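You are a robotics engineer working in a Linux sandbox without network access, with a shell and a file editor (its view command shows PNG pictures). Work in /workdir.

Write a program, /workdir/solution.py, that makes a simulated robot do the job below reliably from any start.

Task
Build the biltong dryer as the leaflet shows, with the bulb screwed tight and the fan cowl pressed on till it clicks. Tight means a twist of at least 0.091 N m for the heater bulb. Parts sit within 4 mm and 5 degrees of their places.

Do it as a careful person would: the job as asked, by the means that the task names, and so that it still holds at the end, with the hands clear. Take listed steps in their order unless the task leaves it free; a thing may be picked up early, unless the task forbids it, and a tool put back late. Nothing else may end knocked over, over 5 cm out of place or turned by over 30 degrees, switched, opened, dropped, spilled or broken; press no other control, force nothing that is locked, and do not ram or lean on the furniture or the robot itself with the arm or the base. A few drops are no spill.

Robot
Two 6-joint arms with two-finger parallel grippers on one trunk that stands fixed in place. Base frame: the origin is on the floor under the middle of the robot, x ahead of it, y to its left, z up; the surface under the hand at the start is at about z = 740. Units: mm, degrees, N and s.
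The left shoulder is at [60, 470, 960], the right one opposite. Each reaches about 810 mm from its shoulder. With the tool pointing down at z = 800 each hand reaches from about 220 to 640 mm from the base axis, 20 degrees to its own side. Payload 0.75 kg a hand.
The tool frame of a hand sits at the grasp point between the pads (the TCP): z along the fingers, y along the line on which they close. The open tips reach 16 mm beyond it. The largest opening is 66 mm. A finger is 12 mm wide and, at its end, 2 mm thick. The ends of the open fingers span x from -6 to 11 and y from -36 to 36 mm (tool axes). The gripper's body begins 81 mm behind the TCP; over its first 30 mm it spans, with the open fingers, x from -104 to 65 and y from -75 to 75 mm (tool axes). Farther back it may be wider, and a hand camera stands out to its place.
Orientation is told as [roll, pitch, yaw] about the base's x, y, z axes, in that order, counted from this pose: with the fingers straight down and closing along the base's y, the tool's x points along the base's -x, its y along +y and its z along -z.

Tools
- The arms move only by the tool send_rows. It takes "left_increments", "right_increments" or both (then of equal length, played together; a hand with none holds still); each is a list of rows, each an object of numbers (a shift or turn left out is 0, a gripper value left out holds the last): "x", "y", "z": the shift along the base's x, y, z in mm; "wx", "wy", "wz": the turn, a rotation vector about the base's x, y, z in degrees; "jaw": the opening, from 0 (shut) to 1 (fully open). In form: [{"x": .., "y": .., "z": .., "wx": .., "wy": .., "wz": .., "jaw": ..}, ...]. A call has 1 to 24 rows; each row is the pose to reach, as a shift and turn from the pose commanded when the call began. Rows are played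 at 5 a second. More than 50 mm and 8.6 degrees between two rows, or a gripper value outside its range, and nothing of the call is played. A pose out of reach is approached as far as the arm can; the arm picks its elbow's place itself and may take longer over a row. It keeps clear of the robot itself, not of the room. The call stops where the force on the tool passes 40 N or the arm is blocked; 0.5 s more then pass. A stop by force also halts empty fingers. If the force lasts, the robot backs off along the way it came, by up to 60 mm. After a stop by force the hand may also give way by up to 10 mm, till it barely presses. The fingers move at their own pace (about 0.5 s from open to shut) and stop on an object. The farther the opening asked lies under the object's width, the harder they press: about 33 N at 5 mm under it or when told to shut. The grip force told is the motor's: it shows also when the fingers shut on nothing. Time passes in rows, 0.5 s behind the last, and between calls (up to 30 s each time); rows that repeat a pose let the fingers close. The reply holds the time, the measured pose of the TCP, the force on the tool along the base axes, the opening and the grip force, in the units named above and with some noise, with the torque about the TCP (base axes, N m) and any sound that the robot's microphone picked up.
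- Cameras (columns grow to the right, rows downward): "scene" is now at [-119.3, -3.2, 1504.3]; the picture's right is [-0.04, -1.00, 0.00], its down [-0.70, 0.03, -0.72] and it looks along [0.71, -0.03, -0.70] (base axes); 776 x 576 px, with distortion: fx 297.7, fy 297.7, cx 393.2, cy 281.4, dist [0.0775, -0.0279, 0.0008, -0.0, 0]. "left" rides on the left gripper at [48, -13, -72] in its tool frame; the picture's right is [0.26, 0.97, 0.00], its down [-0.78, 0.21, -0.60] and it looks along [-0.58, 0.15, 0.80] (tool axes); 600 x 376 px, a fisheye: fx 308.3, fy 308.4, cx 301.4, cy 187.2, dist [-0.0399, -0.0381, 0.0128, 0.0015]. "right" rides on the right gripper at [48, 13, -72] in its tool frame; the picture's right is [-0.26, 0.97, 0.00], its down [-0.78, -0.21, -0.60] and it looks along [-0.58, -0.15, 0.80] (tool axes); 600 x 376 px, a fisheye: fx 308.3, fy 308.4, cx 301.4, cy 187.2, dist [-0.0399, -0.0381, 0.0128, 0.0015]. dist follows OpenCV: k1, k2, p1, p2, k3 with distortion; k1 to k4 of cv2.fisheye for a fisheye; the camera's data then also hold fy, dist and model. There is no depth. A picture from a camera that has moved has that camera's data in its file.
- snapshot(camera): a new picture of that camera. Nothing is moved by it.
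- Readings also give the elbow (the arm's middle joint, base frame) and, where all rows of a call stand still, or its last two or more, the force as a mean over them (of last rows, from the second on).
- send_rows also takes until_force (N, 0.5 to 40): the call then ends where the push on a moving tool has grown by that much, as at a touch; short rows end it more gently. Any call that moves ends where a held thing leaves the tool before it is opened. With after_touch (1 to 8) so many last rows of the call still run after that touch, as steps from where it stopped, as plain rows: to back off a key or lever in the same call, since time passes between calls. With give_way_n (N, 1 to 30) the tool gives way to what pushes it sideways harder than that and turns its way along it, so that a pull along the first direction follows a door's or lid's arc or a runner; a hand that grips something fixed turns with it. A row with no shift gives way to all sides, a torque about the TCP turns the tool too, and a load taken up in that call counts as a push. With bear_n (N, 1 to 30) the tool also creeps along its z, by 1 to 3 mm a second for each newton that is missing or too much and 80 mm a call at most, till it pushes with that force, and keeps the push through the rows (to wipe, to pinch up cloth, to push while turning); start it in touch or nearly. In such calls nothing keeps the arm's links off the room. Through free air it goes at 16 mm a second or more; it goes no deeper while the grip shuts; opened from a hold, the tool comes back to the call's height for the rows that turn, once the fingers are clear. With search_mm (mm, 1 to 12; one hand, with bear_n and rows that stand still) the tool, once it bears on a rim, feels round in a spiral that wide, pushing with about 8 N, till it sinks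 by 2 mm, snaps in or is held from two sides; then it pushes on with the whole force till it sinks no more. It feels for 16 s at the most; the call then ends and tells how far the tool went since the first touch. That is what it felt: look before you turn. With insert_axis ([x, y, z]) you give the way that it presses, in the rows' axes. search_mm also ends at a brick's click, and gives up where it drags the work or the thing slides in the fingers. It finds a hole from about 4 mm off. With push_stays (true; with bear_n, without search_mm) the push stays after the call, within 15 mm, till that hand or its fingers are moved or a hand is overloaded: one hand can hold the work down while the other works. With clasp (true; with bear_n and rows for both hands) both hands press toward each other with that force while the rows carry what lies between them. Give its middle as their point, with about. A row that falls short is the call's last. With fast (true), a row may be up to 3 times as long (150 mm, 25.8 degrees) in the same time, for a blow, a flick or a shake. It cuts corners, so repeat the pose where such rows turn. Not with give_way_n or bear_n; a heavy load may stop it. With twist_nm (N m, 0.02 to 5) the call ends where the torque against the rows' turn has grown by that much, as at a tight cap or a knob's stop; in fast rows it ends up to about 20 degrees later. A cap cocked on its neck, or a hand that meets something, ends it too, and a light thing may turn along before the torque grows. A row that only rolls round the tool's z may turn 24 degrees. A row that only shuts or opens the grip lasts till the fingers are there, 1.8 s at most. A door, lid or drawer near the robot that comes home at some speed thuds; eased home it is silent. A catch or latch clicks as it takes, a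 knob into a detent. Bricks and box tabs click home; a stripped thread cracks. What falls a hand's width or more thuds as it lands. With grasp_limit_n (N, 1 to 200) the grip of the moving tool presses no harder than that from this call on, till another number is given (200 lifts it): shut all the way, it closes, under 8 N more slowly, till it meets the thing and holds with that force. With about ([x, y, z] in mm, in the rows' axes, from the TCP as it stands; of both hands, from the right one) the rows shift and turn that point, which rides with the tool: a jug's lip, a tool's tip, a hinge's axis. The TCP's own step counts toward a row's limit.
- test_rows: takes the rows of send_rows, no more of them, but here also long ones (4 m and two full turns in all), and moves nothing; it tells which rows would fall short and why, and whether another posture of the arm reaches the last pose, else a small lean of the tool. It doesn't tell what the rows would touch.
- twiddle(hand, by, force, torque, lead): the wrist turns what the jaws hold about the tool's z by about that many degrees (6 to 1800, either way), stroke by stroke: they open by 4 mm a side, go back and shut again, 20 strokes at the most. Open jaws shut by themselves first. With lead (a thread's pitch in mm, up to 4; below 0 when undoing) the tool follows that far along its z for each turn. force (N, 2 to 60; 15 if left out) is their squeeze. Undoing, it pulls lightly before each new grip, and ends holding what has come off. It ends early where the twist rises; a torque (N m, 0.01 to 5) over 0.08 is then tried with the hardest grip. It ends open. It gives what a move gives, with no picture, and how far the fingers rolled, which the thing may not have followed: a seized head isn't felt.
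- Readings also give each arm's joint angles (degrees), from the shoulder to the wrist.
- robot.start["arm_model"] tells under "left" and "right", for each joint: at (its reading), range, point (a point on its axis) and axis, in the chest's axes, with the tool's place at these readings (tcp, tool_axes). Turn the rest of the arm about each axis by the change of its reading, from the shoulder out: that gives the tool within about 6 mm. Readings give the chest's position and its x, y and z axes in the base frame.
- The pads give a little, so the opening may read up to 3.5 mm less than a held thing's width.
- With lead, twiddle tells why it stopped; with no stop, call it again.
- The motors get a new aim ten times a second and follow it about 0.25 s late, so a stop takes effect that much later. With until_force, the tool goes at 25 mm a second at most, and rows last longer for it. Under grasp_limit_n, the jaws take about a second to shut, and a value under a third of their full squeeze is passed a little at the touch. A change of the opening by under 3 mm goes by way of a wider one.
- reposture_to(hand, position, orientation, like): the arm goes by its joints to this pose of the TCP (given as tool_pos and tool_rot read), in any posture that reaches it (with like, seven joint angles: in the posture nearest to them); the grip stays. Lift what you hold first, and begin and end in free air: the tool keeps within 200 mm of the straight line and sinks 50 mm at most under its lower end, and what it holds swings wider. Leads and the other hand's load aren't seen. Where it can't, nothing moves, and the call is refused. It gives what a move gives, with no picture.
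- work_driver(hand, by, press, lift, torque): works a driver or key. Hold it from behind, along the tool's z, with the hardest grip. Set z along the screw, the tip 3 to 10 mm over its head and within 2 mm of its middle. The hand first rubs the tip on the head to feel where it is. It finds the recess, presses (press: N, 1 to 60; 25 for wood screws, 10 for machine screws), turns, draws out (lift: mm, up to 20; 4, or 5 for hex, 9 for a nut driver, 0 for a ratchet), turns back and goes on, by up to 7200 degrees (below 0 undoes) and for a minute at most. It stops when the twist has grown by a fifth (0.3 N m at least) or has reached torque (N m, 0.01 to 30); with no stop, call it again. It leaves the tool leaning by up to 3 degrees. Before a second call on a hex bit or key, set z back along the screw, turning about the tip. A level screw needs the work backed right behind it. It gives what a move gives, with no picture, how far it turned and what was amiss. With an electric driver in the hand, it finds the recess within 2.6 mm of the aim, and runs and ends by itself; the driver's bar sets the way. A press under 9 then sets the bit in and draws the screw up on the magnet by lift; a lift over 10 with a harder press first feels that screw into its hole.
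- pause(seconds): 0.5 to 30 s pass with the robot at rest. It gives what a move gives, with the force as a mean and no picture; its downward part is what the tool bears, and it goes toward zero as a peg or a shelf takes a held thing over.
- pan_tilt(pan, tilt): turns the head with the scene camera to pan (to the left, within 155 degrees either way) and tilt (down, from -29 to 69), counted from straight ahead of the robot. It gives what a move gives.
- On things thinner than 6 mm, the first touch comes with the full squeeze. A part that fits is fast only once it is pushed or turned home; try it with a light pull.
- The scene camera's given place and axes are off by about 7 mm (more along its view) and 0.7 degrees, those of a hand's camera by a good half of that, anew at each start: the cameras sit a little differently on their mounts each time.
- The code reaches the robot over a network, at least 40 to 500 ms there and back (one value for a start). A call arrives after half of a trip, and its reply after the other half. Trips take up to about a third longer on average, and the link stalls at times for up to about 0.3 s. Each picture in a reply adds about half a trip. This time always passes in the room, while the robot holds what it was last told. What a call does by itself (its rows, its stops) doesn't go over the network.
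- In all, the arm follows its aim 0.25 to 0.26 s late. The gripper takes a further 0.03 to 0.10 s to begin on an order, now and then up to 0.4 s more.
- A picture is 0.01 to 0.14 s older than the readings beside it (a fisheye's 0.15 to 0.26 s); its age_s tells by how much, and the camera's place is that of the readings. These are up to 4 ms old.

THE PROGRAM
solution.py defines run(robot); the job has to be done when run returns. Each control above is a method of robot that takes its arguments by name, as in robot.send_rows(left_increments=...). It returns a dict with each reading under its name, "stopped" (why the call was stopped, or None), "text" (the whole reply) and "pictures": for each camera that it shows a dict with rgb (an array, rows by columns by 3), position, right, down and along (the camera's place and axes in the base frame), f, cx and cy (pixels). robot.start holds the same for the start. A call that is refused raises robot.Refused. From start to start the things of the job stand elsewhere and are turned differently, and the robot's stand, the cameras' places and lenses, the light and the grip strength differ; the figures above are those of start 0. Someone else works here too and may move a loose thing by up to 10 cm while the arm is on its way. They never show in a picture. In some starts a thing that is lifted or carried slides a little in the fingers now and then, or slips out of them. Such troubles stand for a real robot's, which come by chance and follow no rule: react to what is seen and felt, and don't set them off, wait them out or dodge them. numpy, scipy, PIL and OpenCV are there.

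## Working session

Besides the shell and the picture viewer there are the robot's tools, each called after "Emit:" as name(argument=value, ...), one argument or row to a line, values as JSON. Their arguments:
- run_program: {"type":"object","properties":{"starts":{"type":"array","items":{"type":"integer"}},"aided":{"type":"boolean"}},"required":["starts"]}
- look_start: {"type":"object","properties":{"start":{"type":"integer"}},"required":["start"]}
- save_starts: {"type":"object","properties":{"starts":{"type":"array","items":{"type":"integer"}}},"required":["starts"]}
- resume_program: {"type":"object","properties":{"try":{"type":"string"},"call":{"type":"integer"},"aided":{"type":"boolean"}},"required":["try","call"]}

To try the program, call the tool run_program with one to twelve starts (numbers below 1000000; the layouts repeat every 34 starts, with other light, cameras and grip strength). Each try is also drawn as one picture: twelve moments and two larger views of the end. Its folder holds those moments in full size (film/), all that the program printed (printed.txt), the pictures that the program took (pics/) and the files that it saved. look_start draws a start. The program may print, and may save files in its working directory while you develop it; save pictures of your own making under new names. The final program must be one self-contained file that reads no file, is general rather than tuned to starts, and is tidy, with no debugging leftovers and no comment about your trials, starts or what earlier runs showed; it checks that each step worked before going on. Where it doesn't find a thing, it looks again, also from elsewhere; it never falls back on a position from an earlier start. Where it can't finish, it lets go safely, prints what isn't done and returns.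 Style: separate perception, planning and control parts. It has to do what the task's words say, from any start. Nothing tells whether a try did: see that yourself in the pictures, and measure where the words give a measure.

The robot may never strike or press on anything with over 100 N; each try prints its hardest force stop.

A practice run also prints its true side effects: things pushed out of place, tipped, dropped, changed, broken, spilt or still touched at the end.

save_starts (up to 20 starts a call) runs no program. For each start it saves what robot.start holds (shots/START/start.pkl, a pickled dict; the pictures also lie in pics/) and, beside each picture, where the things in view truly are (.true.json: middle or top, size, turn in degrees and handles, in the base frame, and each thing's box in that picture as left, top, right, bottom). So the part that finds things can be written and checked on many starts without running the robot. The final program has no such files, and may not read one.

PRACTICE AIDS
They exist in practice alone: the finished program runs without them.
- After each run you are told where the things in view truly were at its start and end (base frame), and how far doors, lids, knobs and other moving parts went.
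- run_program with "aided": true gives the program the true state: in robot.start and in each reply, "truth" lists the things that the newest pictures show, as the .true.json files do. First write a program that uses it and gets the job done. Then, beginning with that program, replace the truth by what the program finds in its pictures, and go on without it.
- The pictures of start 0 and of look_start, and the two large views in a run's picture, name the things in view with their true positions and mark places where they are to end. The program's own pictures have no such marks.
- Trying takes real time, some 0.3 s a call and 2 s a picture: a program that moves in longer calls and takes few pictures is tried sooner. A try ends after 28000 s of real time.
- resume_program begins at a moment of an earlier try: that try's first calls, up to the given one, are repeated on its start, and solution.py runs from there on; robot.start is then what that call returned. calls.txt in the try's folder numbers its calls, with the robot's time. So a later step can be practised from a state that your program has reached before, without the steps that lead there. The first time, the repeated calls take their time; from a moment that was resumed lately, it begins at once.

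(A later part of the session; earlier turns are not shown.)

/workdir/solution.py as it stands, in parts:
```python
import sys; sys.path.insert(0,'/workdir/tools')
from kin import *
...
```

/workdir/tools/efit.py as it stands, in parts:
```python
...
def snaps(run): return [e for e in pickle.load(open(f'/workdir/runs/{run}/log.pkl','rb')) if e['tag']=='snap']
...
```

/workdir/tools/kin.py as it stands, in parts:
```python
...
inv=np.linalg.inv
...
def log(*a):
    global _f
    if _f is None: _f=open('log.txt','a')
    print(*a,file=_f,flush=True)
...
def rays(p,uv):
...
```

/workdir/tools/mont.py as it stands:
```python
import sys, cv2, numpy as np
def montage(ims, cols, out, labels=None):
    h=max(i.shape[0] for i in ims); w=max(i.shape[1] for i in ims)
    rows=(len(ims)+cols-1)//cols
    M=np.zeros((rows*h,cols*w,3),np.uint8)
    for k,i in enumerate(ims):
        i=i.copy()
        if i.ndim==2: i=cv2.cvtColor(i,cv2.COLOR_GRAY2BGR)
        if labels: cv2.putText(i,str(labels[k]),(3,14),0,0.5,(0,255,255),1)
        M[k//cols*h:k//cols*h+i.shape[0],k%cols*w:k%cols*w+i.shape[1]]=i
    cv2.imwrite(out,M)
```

```bash
mkdir -p /workdir/src && cd /workdir && cat > src/1_geometry.py <<'E'
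"""Builds the biltong dryer with two soft arms and three cameras.

The file has six parts: geometry, the kit, perception, planning, control and the job.
Lengths are in mm and angles in degrees; a pose is a 4 x 4 matrix in the robot's base frame.
"""
import itertools

import cv2
import numpy as np
from numpy.linalg import inv, norm
from scipy.spatial import ConvexHull
from scipy.spatial.transform import Rotation

# ======================================================================================
# Geometry
# ======================================================================================

X, Y, Z = range(3)
HANDS = ("left", "right")
SIDE = {"left": 1, "right": -1}
SHOULDER = {hand: np.array([60.0, 470.0 * SIDE[hand], 960.0]) for hand in HANDS}
UPPER_ARM, FOREARM, HAND_LENGTH, ELBOW_KINK = 305.86, 300.0, 199.76, 11.23
JOINT_LOW = np.array([-175.0, -104.0, 2.0, -175.0, -105.0, -175.0])
JOINT_HIGH = np.array([175.0, 70.0, 178.0, 175.0, 126.0, 175.0])
FINGERS_DOWN = np.diag([-1.0, 1.0, -1.0, 1.0])
TABLE_Z = 740.0


def move(x=0.0, y=0.0, z=0.0):
    """A pure shift; arrays give a stack of poses."""
    position = np.stack(np.broadcast_arrays(x, y, z), -1)
    pose = np.tile(np.eye(4), position.shape[:-1] + (1, 1))
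    pose[..., :3, 3] = position
    return pose


def turn(axis, degrees):
    """A pure turn about X, Y or Z; an array gives a stack of poses."""
    angle = np.radians(degrees)
    pose = np.tile(np.eye(4), np.shape(angle) + (1, 1))
    i, j = (axis + 1) % 3, (axis + 2) % 3
    pose[..., i, i] = pose[..., j, j] = np.cos(angle)
    pose[..., j, i] = np.sin(angle)
    pose[..., i, j] = -np.sin(angle)
    return pose


def from_twist(twist):
    """The pose for a shift and a rotation vector."""
    pose = move(*twist[:3])
    pose[:3, :3] = cv2.Rodrigues(np.radians(twist[3:]))[0]
    return pose


def to_twist(pose):
    return np.r_[pose[:3, 3], Rotation.from_matrix(pose[:3, :3]).as_rotvec(degrees=True)]


def difference(goal, start):
    """The shift and the turn, both in base axes, that lead from one pose to another."""
    return np.r_[goal[:3, 3] - start[:3, 3], to_twist(goal @ inv(start))[3:]]


def displaced(pose, twist):
    """The inverse of difference: the pose shifted, and turned about its own origin."""
    return move(*pose[:3, 3]) @ from_twist(np.asarray(twist, float)) @ move(*-pose[:3, 3]) @ pose


def apply(pose, points):
    """Points (n x 3) carried by a pose or by each of a stack of poses."""
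    return points @ np.swapaxes(pose[..., :3, :3], -1, -2) + pose[..., None, :3, 3]


def unit(vectors):
    return vectors / np.maximum(norm(vectors, axis=-1, keepdims=True), 1e-12)


def bearing(vector):
    return np.degrees(np.arctan2(vector[..., 1], vector[..., 0]))


def wrap(degrees, period=360.0):
    return (degrees + period / 2) % period - period / 2


def lean(pose):
    """The angle between a pose's z axis and the vertical."""
    return np.degrees(np.arccos(np.clip(np.abs(pose[..., 2, 2]), 0, 1)))


def grid(*axes):
    """Every combination of the given values, one to a row."""
    return np.stack(np.meshgrid(*axes, indexing="ij"), -1).reshape(-1, len(axes)).astype(float)


def link_poses(hand, joints):
    """Frames of the waist, upper arm, elbow, forearm, wrist and tool."""
    q = np.moveaxis(joints, -1, 0)
    sign = -SIDE[hand]
    waist = move(*SHOULDER[hand]) @ turn(Z, sign * q[0])
    upper = waist @ turn(Y, q[1] + ELBOW_KINK)
    elbow = upper @ move(z=UPPER_ARM) @ turn(Y, q[2] - ELBOW_KINK)
    fore = elbow @ turn(Z, sign * q[3])
    wrist = fore @ move(z=FOREARM) @ turn(Y, q[4])
    return waist, upper, elbow, fore, wrist, wrist @ turn(Z, sign * q[5]) @ move(z=HAND_LENGTH)


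def tool_pose(hand, joints):
    return link_poses(hand, joints)[-1]


def joints_for(hand, pose):
    """Elbow-up joint angles for a tool pose or a stack of them; NaN where out of reach."""
    wrist = pose[..., :3, 3] - pose[..., :3, 2] * HAND_LENGTH - SHOULDER[hand]
    cosine = (np.sum(wrist ** 2, -1) - UPPER_ARM ** 2 - FOREARM ** 2) / (2 * UPPER_ARM * FOREARM)
    bend = np.arccos(np.where(np.abs(cosine) <= 1, cosine, np.nan))
    pitch = np.arctan2(norm(wrist[..., :2], axis=-1), wrist[..., 2])
    pitch = pitch - np.arctan2(FOREARM * np.sin(bend), UPPER_ARM + FOREARM * cosine)
    waist, pitch, bend = bearing(wrist), np.degrees(pitch), np.degrees(bend)
    rest = turn(Y, -pitch - bend) @ turn(Z, -waist) @ pose
    roll = np.degrees(np.arctan2(rest[..., 1, 2], rest[..., 0, 2]))
    nod = np.degrees(np.arccos(np.clip(rest[..., 2, 2], -1, 1)))
    spin = np.degrees(np.arctan2(rest[..., 2, 1], -rest[..., 2, 0]))
    sign = -SIDE[hand]
    return np.stack([sign * waist, pitch - ELBOW_KINK, bend + ELBOW_KINK, sign * roll, nod, sign * spin], -1)


def screws(pose):
    """How points move, as a twist about the base's origin, for a unit step along and about each axis."""
    axes = pose[:3, :3]
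    spin = np.radians(axes)
    return np.block([[axes, np.cross(pose[:3, 3], spin.T).T], [np.zeros((3, 3)), spin]])


def joint_screws(hand, joints):
    """The same for a step of one degree in each joint."""
    sign = -SIDE[hand]
    axes = ((5, sign), (4, 1), (4, 1), (5, sign), (4, 1), (5, sign))
    return np.stack([way * screws(pose)[:, axis] for pose, (axis, way) in zip(link_poses(hand, joints), axes)], 1)


class Solid:
    """A convex piece of one colour. Marks are only seen; they are too thin to be in the way."""

    def __init__(self, colour, corners, rounded=False):
        self.colour, self.corners = colour, np.asarray(corners, float)
        hull = ConvexHull(self.corners)
        self.planes, face = np.unique(hull.equations.round(4) + 0.0, axis=0, return_inverse=True)
        joins = [(np.delete(hull.simplices[i], k), (face[i], face[j]))
                 for i, others in enumerate(hull.neighbors) for k, j in enumerate(others) if face[i] < face[j]]
        self.edges = self.corners[[ends for ends, _ in joins]]
        self.edge_faces = np.array([faces for _, faces in joins])
        low, high = self.corners.min(0), self.corners.max(0)
        self.middle, self.half = (low + high) / 2, (high - low) / 2
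        self.rounding = self.half[0] if rounded else 0.0
        self.is_mark = self.half.min() < 0.2

    def outline(self, eye):
        """The edges that bound the solid as seen from the eye."""
        facing = (self.planes[:, :3] @ eye + self.planes[:, 3] > 0)[self.edge_faces]
        return self.edges[facing[:, 0] != facing[:, 1]]

    def depth(self, eye, rays):
        """How far each ray goes before it enters; infinite where it misses."""
        closing = self.planes[:, :3] @ rays.T + 1e-12
        reach = -(self.planes[:, :3] @ eye + self.planes[:, 3])[:, None] / closing
        enter = np.where(closing < 0, reach, 0).max(0)
        leave = np.where(closing > 0, reach, np.inf).min(0)
        return np.where((enter > 0) & (enter < leave), enter, np.inf)

    def distance(self, points):
        """Signed distance to the solid's bounding box or drum."""
        over = np.abs(points - self.middle) - self.half
        x, y, z = over[..., 0] + self.rounding, over[..., 1] + self.rounding, over[..., 2]
        flat = np.hypot(np.maximum(x, 0), np.maximum(y, 0)) + np.minimum(np.maximum(x, y), 0) - self.rounding
        return np.hypot(np.maximum(flat, 0), np.maximum(z, 0)) + np.minimum(np.maximum(flat, z), 0)

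    def beads(self, spacing=14.0):
        """Balls (x, y, z, radius) that fill the solid."""
        radius = min(self.half.min(), 8.0)
        spans = [np.linspace(radius - half, half - radius, int(np.ceil(2 * (half - radius) / spacing - 0.01)) + 1)
                 for half in self.half]
        points = grid(*spans)
        if self.rounding:
            points[:, :2] = unit(points[:, :2]) * np.abs(points[:, :2]).max(1, keepdims=True)
        return np.c_[points + self.middle, np.full(len(points), radius)]


def box(colour, length, width, bottom, top, x=0.0, y=0.0):
    return Solid(colour, grid([x - length / 2, x + length / 2], [y - width / 2, y + width / 2], [bottom, top]))


def circle(radius, z, count=24):
    angle = np.arange(count) * 2 * np.pi / count
    return np.c_[radius * np.cos(angle), radius * np.sin(angle), np.full(count, z)]


def lathe(colour, *profile, x=0.0, y=0.0):
    """A round solid through the given (radius, height) pairs."""
    return Solid(colour, np.vstack([circle(radius, z) for radius, z in profile]) + [x, y, 0], rounded=True)


def drum(colour, radius, bottom, top, x=0.0, y=0.0):
    return lathe(colour, (radius, bottom), (radius, top), x=x, y=y)
E
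cat > /tmp/a.py <<'E'
import sys; sys.path.insert(0,'/workdir/tools')
from efit import *
S=snaps('006_start0'); C=pickle.load(open('/workdir/view/cal0.pkl','rb')); print(C['left'][2],C['right'][2])
def crop(i,x,y,w,z,S=S):
    im=S[i]['pic']['rgb'][::-1,::-1,::-1]; c=cv2.resize(im[y:y+w,x:x+w],None,fx=z,fy=z,interpolation=cv2.INTER_CUBIC)
    for k in range(0,w,20):
        cv2.putText(c,str(x+k),(k*z,10),0,.35,(0,255,255)); cv2.putText(c,str(y+k),(0,k*z+z//2),0,.35,(0,255,255))
        for j in range(0,w,20): cv2.circle(c,(k*z+z//2,j*z+z//2),1,(255,0,255),-1)
    return c
J=[s for s in snaps('007_start7') if s['name']=='jaw']
montage([crop(2,220,160,150,4),crop(20,200,150,150,4),crop(15,220,190,150,4),crop(0,120,120,150,4),crop(0,370,150,150,4),crop(1,230,150,150,4,J)]+[J[i]['pic']['rgb'][::-1,::-1,::-1] for i in (1,2,3)],3,'/workdir/view/m1.png')
E
python /tmp/a.py
```

```text
[-1.48 -0.21  0.02  3.99  0.94 -1.    3.59  0.72 -0.69 -0.12 -0.27 -0.13  0.38] [-0.31  0.62 -0.64  0.58  0.46 -1.63 -1.82 -2.46 -1.57 -0.76  0.25  0.12  0.55]
```

View /workdir/view/m1.png

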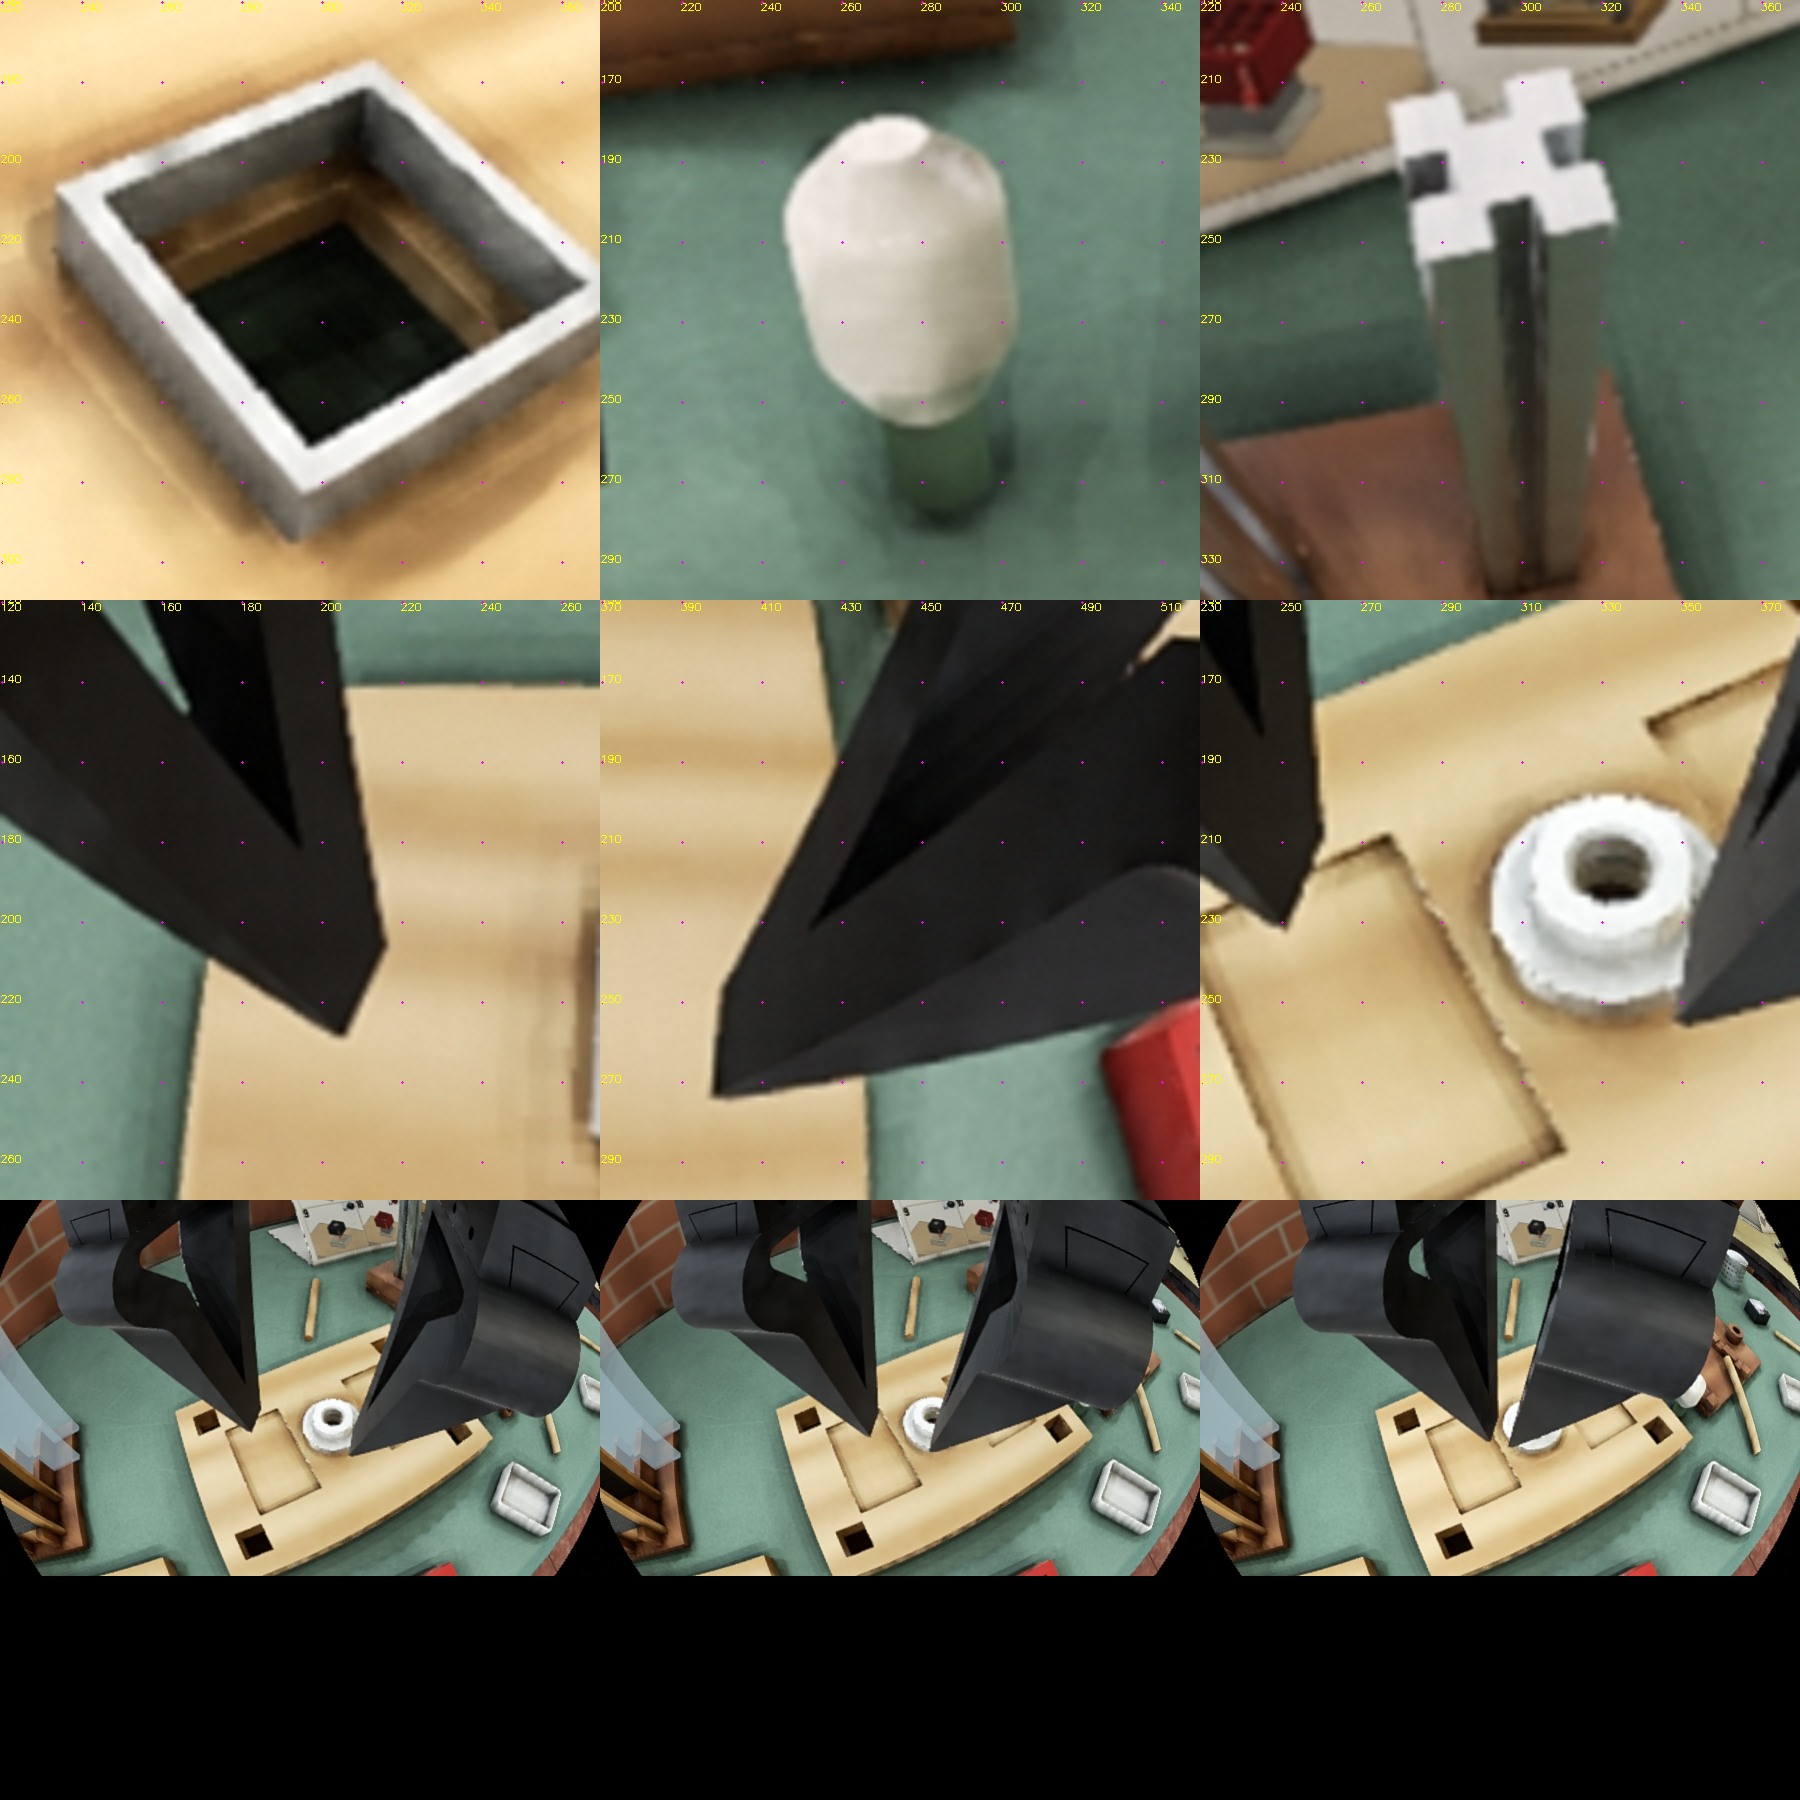

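```bash
cd /workdir && cat > src/2_kit.py <<'E'


# ======================================================================================
# The kit, and the robot's own shape
# ======================================================================================

# Colours. DARK and BRIGHT go by lightness alone, METAL mirrors whatever is near, and the
# outline of an UNSEEN solid isn't looked for.
GREEN, WOOD, BROWN, RED, WHITE, BLACK, BLUE, DARK, BRIGHT, METAL, UNSEEN = range(11)


class Kind:
    """The shape of a thing, with its origin in the middle of its foot.

    period is the turn about z after which it looks the same; 0 means that it is round.
    """

    def __init__(self, name, period, solids):
        self.name, self.period, self.solids = name, period, solids
        self.bulk = [solid for solid in solids if not solid.is_mark]
        corners = np.vstack([solid.corners for solid in solids])
        self.bounds = Solid(UNSEEN, grid(*zip(corners.min(0), corners.max(0))), rounded=not period)
        self.radius = norm(self.bounds.half)
        self.height = corners[:, 2].max()
        self.beads = np.vstack([solid.beads() for solid in self.bulk])


class Thing:
    def __init__(self, kind, pose):
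        self.kind, self.pose = kind, pose

    @property
    def middle(self):
        return apply(self.pose, self.kind.bounds.middle)[0]


def mark(colour, length, width, z, x=0.0, y=0.0):
    return box(colour, length, width, z - 0.05, z + 0.05, x, y)


def walls(colour, length, width, thickness, bottom, top):
    return [wall for s in (-0.5, 0.5) for wall in (
        box(colour, length, thickness, bottom, top, y=s * (width - thickness)),
        box(colour, thickness, width, bottom, top, x=s * (length - thickness)))]
E
cat > src/3_vision.py <<'E'


# ======================================================================================
# Perception: pictures, colours, and fitting shapes to them
# ======================================================================================

TABLE_RGB = np.array([106.0, 135.0, 119.0])
# Each colour as a path from lit to shaded through (log red/green, log blue/green, log lightness).
COLOUR_PATHS = {
    GREEN: [(-0.21, -0.10, 5.2), (-0.23, -0.20, 4.1), (-0.18, -0.18, 3.6)],
    WOOD: [(0.07, -0.19, 5.45), (0.17, -0.42, 5.15), (0.29, -0.62, 4.5), (0.28, -0.70, 3.9)],
    BROWN: [(0.27, -0.24, 5.0), (0.38, -0.33, 4.3), (0.45, -0.35, 3.5)],
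    RED: [(0.65, -0.02, 5.0), (1.10, -0.10, 4.4), (1.30, -0.15, 3.6)],
    WHITE: [(0.0, 0.0, 5.6), (0.02, -0.07, 5.2), (0.0, -0.04, 4.9)],
    BLACK: [(-0.02, 0.02, 4.3), (0.02, -0.04, 2.2)],
    BLUE: [(-0.11, 0.03, 5.3), (-0.14, 0.02, 4.9)],
}


def colour_table():
    """How much each of 64 x 64 x 64 balanced RGB values looks like each colour, from 0 to 1."""
    rgb = grid(*[np.arange(2, 256, 4)] * 3).astype(np.float32)
    logs = np.log(rgb + 8)
    scale = np.array([0.055, 0.075, 0.35], np.float32)
    feature = np.c_[logs[:, 0] - logs[:, 1], logs[:, 2] - logs[:, 1], np.log(rgb.mean(1) + 8)] / scale
    gaps = np.full((len(COLOUR_PATHS), len(rgb)), np.inf, np.float32)
    for colour, path in COLOUR_PATHS.items():
        for a, b in itertools.pairwise(np.float32(path) / scale):
            along = np.clip((feature - a) @ (b - a) / np.sum((b - a) ** 2), 0, 1)
            gaps[colour] = np.minimum(gaps[colour], norm(feature - a - along[:, None] * (b - a), axis=1))
    odds = np.exp(-1.5 * (gaps - gaps.min(0)))
    dark = np.clip((170 - rgb.mean(1)) / 110, 0, 1)
    bright = np.clip((rgb.min(1) - 115) / 100, 0, 1)
    return np.vstack([odds / odds.sum(0), dark, bright, 0 * dark]).astype(np.float16).reshape(-1, 64, 64, 64)


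COLOUR_TABLE = colour_table()


def likeness(colour, rgb):
    cell = np.clip(rgb, 0, 255).astype(np.uint8) >> 2
    return COLOUR_TABLE[colour, cell[..., 0], cell[..., 1], cell[..., 2]].astype(np.float32)


def camera_pose(data):
    """The camera's pose as the robot gives it."""
    u, _, v = np.linalg.svd(np.array([data["right"], data["down"], data["along"]]).T)
    pose = move(*data["position"])
    pose[:3, :3] = u @ v
    return pose


class Picture:
    """A picture with its lens, its pose, and the parts of the robot that screen things in it."""

    def __init__(self, camera, data, pose, screens, joints=None):
        self.camera, self.pose, self.screens, self.joints = camera, pose, screens, joints
        self.rgb = np.ascontiguousarray(data["rgb"], np.uint8)
        self.size = np.array(self.rgb.shape[1::-1])
        self.focal = np.array([data["f"], data.get("fy", data["f"])])
        self.centre = np.array([data["cx"], data["cy"]])
        self.fisheye = data.get("model") == "fisheye"
        self.bend = np.asarray(data.get("dist", np.zeros(5)), float)
        self.gain = np.ones(3, np.float32)

    @property
    def eye(self):
        return self.pose[:3, 3]

    def _stretch(self, radius):
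        powers = self.bend if self.fisheye else self.bend[[0, 1, 4]]
        return np.polyval(np.r_[powers[::-1], 1.0], np.minimum(radius, 1.7) ** 2)

    def project(self, points):
        local = (points - self.eye) @ self.pose[:3, :3]
        aside = np.hypot(local[..., 0], local[..., 1]) + 1e-9
        radius = np.arctan2(aside, local[..., 2]) if self.fisheye else aside / np.maximum(local[..., 2], 1.0)
        return local[..., :2] * (radius * self._stretch(radius) / aside)[..., None] * self.focal + self.centre

    def rays(self, pixels):
        flat = (pixels - self.centre) / self.focal
        radius = bent = norm(flat, axis=-1)
        for _ in range(6):
            radius = bent / self._stretch(radius)
        angle = (radius if self.fisheye else np.arctan(radius))[..., None]
        return np.concatenate([unit(flat) * np.sin(angle), np.cos(angle)], -1) @ self.pose[:3, :3].T

    def contains(self, pixels):
        inside = np.all((pixels > 3) & (pixels < self.size - 4), -1)
        return inside & (norm(pixels - self.centre, axis=-1) < 0.97 * self.focal[0]) if self.fisheye else inside

    def sample(self, pixels):
        """Balanced RGB at a 2-D array of pixel positions."""
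        found = cv2.remap(self.rgb, pixels.astype(np.float32), None, cv2.INTER_CUBIC, borderMode=cv2.BORDER_REPLICATE)
        return found * self.gain

    def balance(self, earlier):
        """Sets the gain so that the table gets its usual colour. A camera's cast is found only once."""
        pixels = self.project(grid(np.arange(250, 800, 12), np.arange(-550, 650, 12), [TABLE_Z]))
        pixels = np.vstack([self.centre, pixels[self.contains(pixels)]])
        rgb = self.sample(pixels[None])[0] + 1
        if earlier is None:
            rgb = rgb[rgb[:, 1] >= min(70, rgb[:, 1].max())]
            greenness = rgb[:, 1] / rgb[:, 0]
            table = rgb[greenness >= np.quantile(greenness, 0.8) - 0.07]
            self.gain = np.float32(TABLE_RGB / np.median(table, 0))
        else:
            table = (rgb * earlier)[likeness(GREEN, rgb * earlier) > 0.6]
            exposure = TABLE_RGB[1] / np.median(table[:, 1]) if len(table) > 100 else 1.0
            self.gain = np.float32(earlier * np.clip(exposure, 0.7, 1.3))


def first_hits(things, eye, rays):
    """For each ray: how far it goes, the colour that it meets, and the index of the thing."""
    depth, colour, owner = np.full(len(rays), np.inf), np.full(len(rays), GREEN), np.full(len(rays), -1)
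    for index, thing in enumerate(things):
        offset = thing.middle - eye
        near = np.flatnonzero(offset @ offset - np.maximum(rays @ offset, 0) ** 2 < thing.kind.radius ** 2)
        if len(near):
            axes = thing.pose[:3, :3]
            local_eye, local_rays = (eye - thing.pose[:3, 3]) @ axes, rays[near] @ axes
            for solid in thing.kind.solids:
                reach = solid.depth(local_eye, local_rays)
                nearer = reach < depth[near]
                hit = near[nearer]
                depth[hit], colour[hit], owner[hit] = reach[nearer], solid.colour, index
    return depth, colour, owner


class Outline:
    """Points on those edges of a thing that a picture should show, and where it does show them."""

    def __init__(self, picture, thing, scene):
        self.picture, self.thing = picture, thing
        eye = apply(inv(thing.pose), picture.eye)[0]
        pieces = [(solid, solid.outline(eye)) for solid in thing.kind.solids if solid.colour != UNSEEN]
        edges = np.vstack([found for _, found in pieces])
        source = np.concatenate([np.full(len(found), i) for i, (_, found) in enumerate(pieces)])
        lengths = norm(unit(edges[:, 0] - eye) - unit(edges[:, 1] - eye), axis=1) * picture.focal[0]
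        ends = np.cumsum(lengths)
        spacing = np.clip(ends[-1] / 150, 1.5, 6.0)
        along = np.arange(spacing / 2, ends[-1], spacing)
        edge = np.searchsorted(ends, along)
        span = edges[edge, 0] - edges[edge, 1]
        self.points = edges[edge, 1] + span * ((ends[edge] - along) / lengths[edge])[:, None]
        self.colours = np.array([solid.colour for solid, _ in pieces])[source[edge]]
        inward = np.array([solid.corners.mean(0) for solid, _ in pieces])[source[edge]] - self.points
        pixels = self.pixels()
        self.normals = unit(self.pixels(0.1 * unit(span)) - pixels)[:, ::-1] * [1, -1]
        self.normals *= np.sign(np.sum(self.normals * (self.pixels(0.01 * inward) - pixels), 1))[:, None]
        shown = picture.contains(pixels) & self._stands_out(pixels, scene, norm(self.points - eye, axis=1))
        self.points, self.colours, self.normals = self.points[shown], self.colours[shown], self.normals[shown]
        self.seen_at, self.seen = pixels[shown], np.zeros(shown.sum(), bool)

    def pixels(self, offset=0.0):
        return self.picture.project(apply(self.thing.pose, self.points + offset))

    def _stands_out(self, pixels, scene, distance):
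        """Whether each point is unhidden, and has another colour beside it."""
        things = [self.thing] + [other for other in scene + self.picture.screens if other is not self.thing]
        rays = self.picture.rays(np.vstack([pixels + step * self.normals for step in (0.6, -2.5, 3.0)]))
        depth, colour, owner = (found.reshape(3, -1) for found in first_hits(things, self.picture.eye, rays))
        screened = np.any((owner > 0) & (depth < distance - 20), 0)
        return (owner[0] == 0) & (colour[0] == self.colours) & (colour[1] != self.colours) & ~screened

    def match(self, reach):
        """Looks up to reach pixels either way for the step into each edge's own colour."""
        if not len(self.points):
            return
        steps = np.arange(-reach - 2, reach + 2.01, 0.5)
        pixels = self.pixels()
        rgb = self.picture.sample(pixels[:, None] + self.normals[:, None] * steps[:, None])
        total = np.cumsum(likeness(self.colours[:, None], rgb), 1)
        total = np.c_[np.zeros(len(total)), total]
        rise = (total[:, 9:] - total[:, 5:-4] - total[:, 4:-5] + total[:, :-9]) / 4
        contrast = norm(rgb[:, 6:-2] - rgb[:, 2:-6], axis=2)
        rise = np.where(self.colours[:, None] == METAL, contrast / (contrast + 50), rise)
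        best = np.argmax(rise * (1 - 0.3 * (steps[4:-4] / reach) ** 2), 1)
        self.seen = rise[np.arange(len(best)), best] > 0.2
        self._sharpen(pixels + self.normals * steps[4:-4][best, None])

    def _sharpen(self, pixels):
        """Finds each edge to a fraction of a pixel, in a mix of the channels that shading changes least."""
        steps = np.arange(-3, 3.01, 0.5)
        rgb = self.picture.sample(pixels[:, None] + self.normals[:, None] * steps[:, None])
        rgb = 160 * (rgb / 160) ** GAMMA
        sides = np.stack([rgb[:, -4:-1].mean(1), rgb[:, 1:4].mean(1)], 2)
        clutter = 15.0 ** 2 * np.eye(3) + SHADE ** 2 * sides @ sides.transpose(0, 2, 1)
        value = (rgb @ np.linalg.solve(clutter, sides[..., :1] - sides[..., 1:]))[..., 0]
        slope = value[:, 4:] - value[:, :-4] + value[:, 3:-1] - value[:, 1:-3]
        peak, row = 1 + np.argmax(slope[:, 1:-1], 1), np.arange(len(slope))
        before, at, after = slope[row, peak - 1], slope[row, peak], slope[row, peak + 1]
        offset = steps[2:-2][peak] + np.clip(0.25 * (before - after) / np.minimum(before - 2 * at + after, -1e-9), -0.5, 0.5)
        self.seen_at = pixels + self.normals * offset[:, None]
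        self.seen &= self.picture.contains(self.seen_at)

    def misses(self, offset=0.0):
        """How far inside the edge that was seen each point lies, in pixels."""
        return np.sum((self.pixels(offset) - self.seen_at) * self.normals, 1)

    def slopes(self, misses):
        """How the misses change with a twist of the thing about the base's origin."""
        local = np.stack([(self.misses(0.01 * axis) - misses) / 0.01 for axis in np.eye(3)], 1)
        push = local @ self.thing.pose[:3, :3].T
        return np.c_[push, np.cross(apply(self.thing.pose, self.points), push)]

    def agreeing(self):
        return self.seen & (np.abs(self.misses()) < 1.3)


class Freedom:
    """How far things or pictures may together lie off their poses: along and about a frame's axes."""

    def __init__(self, members, frame, spread):
        self.members, self.frame = members, frame
        self.spread = np.array(spread, float)
        self.used = np.zeros(len(spread))
        self.covariance = np.diag(self.spread ** 2)

    def screws(self, _member):
        return screws(self.frame)

    def shift(self, step):
        change = self.frame @ from_twist(step) @ inv(self.frame)
        self.frame = change @ self.frame
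        for member in self.members:
            member.pose = change @ member.pose


def fit(pictures, things, freedoms, scene, reaches):
    """Uses the freedoms to lay the things' edges on those in the pictures. Returns the outlines."""
    bounds = np.cumsum([0] + [len(freedom.spread) for freedom in freedoms])
    blocks = [slice(a, b) for a, b in itertools.pairwise(bounds)]
    stiffness = np.concatenate([freedom.spread for freedom in freedoms]) ** -2.0
    for reach in reaches:
        outlines = [Outline(picture, thing, scene) for picture in pictures for thing in things]
        links = []
        for outline in outlines:
            outline.match(reach)
            link = np.zeros((6, bounds[-1]))
            for freedom, block in zip(freedoms, blocks):
                for member, sign in ((outline.thing, 1), (outline.picture, -1)):
                    if member in freedom.members:
                        link[:, block] += sign * freedom.screws(member)
            links.append(link)
        for tolerance in (0.6 * reach, 0.4 * reach, 0.3 * reach):
            normal = np.diag(stiffness)
            pull = -stiffness * np.concatenate([freedom.used for freedom in freedoms])
            for outline, link in zip(outlines, links):
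                if outline.seen.any():
                    misses = outline.misses()
                    slopes = outline.slopes(misses)
                    weighted = slopes.T * (outline.seen / (tolerance ** 2 + misses ** 2) * 0.5)
                    normal += link.T @ (weighted @ slopes) @ link
                    pull -= link.T @ (weighted @ misses)
            covariance = inv(normal)
            step = covariance @ pull
            for freedom, block in zip(freedoms, blocks):
                freedom.shift(step[block])
                freedom.used += step[block]
                freedom.covariance = covariance[block, block]
    return outlines
E
cat > tools/build.py <<'E'
import glob
def source(upto='9'): return ''.join(open(f).read() for f in sorted(glob.glob('/workdir/src/*.py')) if f.split('/')[-1][0]<=upto)
def load(g,upto='9'):
    for f in sorted(glob.glob('/workdir/src/*.py')):
        if f.split('/')[-1][0]<=upto: exec(compile(open(f).read(),f,'exec'),g)
E
cat > tools/meas.py <<'E'
import sys,os,pickle,time; sys.path.insert(0,'/workdir/tools')
os.environ['OPENBLAS_NUM_THREADS']='1'
import build; build.load(globals(),'3')
import kin,efit
from mont import montage
GAMMA=1.0; SHADE=.25
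def draw(pic,outs=(),things=(),z=2,flip=True):
    im=cv2.resize(pic.rgb[...,::-1],None,fx=z,fy=z,interpolation=cv2.INTER_CUBIC)
    for t in things:
        for s in t.kind.solids:
            for a,b in s.outline(apply(inv(t.pose),pic.eye)[0]):
                u=pic.project(apply(t.pose,np.linspace(a,b,8)))
                if abs(u).max()<1500: cv2.polylines(im,[np.round(((u+.5)*z-.5)*16).astype(np.int32)],False,(255,0,255),1,cv2.LINE_AA,4)
    for o in outs:
        if o.picture is pic and len(o.points):
            for u,a in zip(o.pixels(),o.agreeing()): cv2.circle(im,tuple(np.round((u+.5)*z-.5).astype(int)),1 if z>1 else 0,(255,0,0) if a else (0,0,255),-1)
    return np.ascontiguousarray(im[::-1,::-1]) if pic.fisheye and flip else im
E
cat > /tmp/a.py <<'E'
exec(open('/workdir/tools/meas.py').read())
PAL=np.array([(0,140,0),(100,220,255),(20,60,140),(0,0,255),(255,255,255),(0,0,0),(255,160,60)])
ims=[]
for s,c in ((12,'right'),(15,'left'),(21,'left'),(16,'right'),(27,'left'),(25,'left')):
    d=pickle.load(open(f'shots/{s}/start.pkl','rb'))['pictures'][c]; p=Picture(c,d,camera_pose(d),[]); p.balance(None)
    L=np.stack([likeness(k,p.rgb*p.gain) for k in range(7)],-1); ims.append((L@PAL).astype(np.uint8)[::-1,::-1])
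S=efit.snaps('006_start0'); st=pickle.load(open(f'shots/0/start.pkl','rb'))['pictures']
for i in (2,5,6,14,20,23):
    c=S[i]['h']; p0=Picture(c,st[c],camera_pose(st[c]),[]); p0.balance(None); d=S[i]['pic']; p=Picture(c,d,camera_pose(d),[]); p.balance(p0.gain)
    L=np.stack([likeness(k,p.rgb*p.gain) for k in range(7)],-1); ims.append((L@PAL).astype(np.uint8)[::-1,::-1])
montage(ims,3,'view/m1.png')
E
time python /tmp/a.py
```

```text
real	0m1.041s
user	0m0.907s
sys	0m0.109s
```

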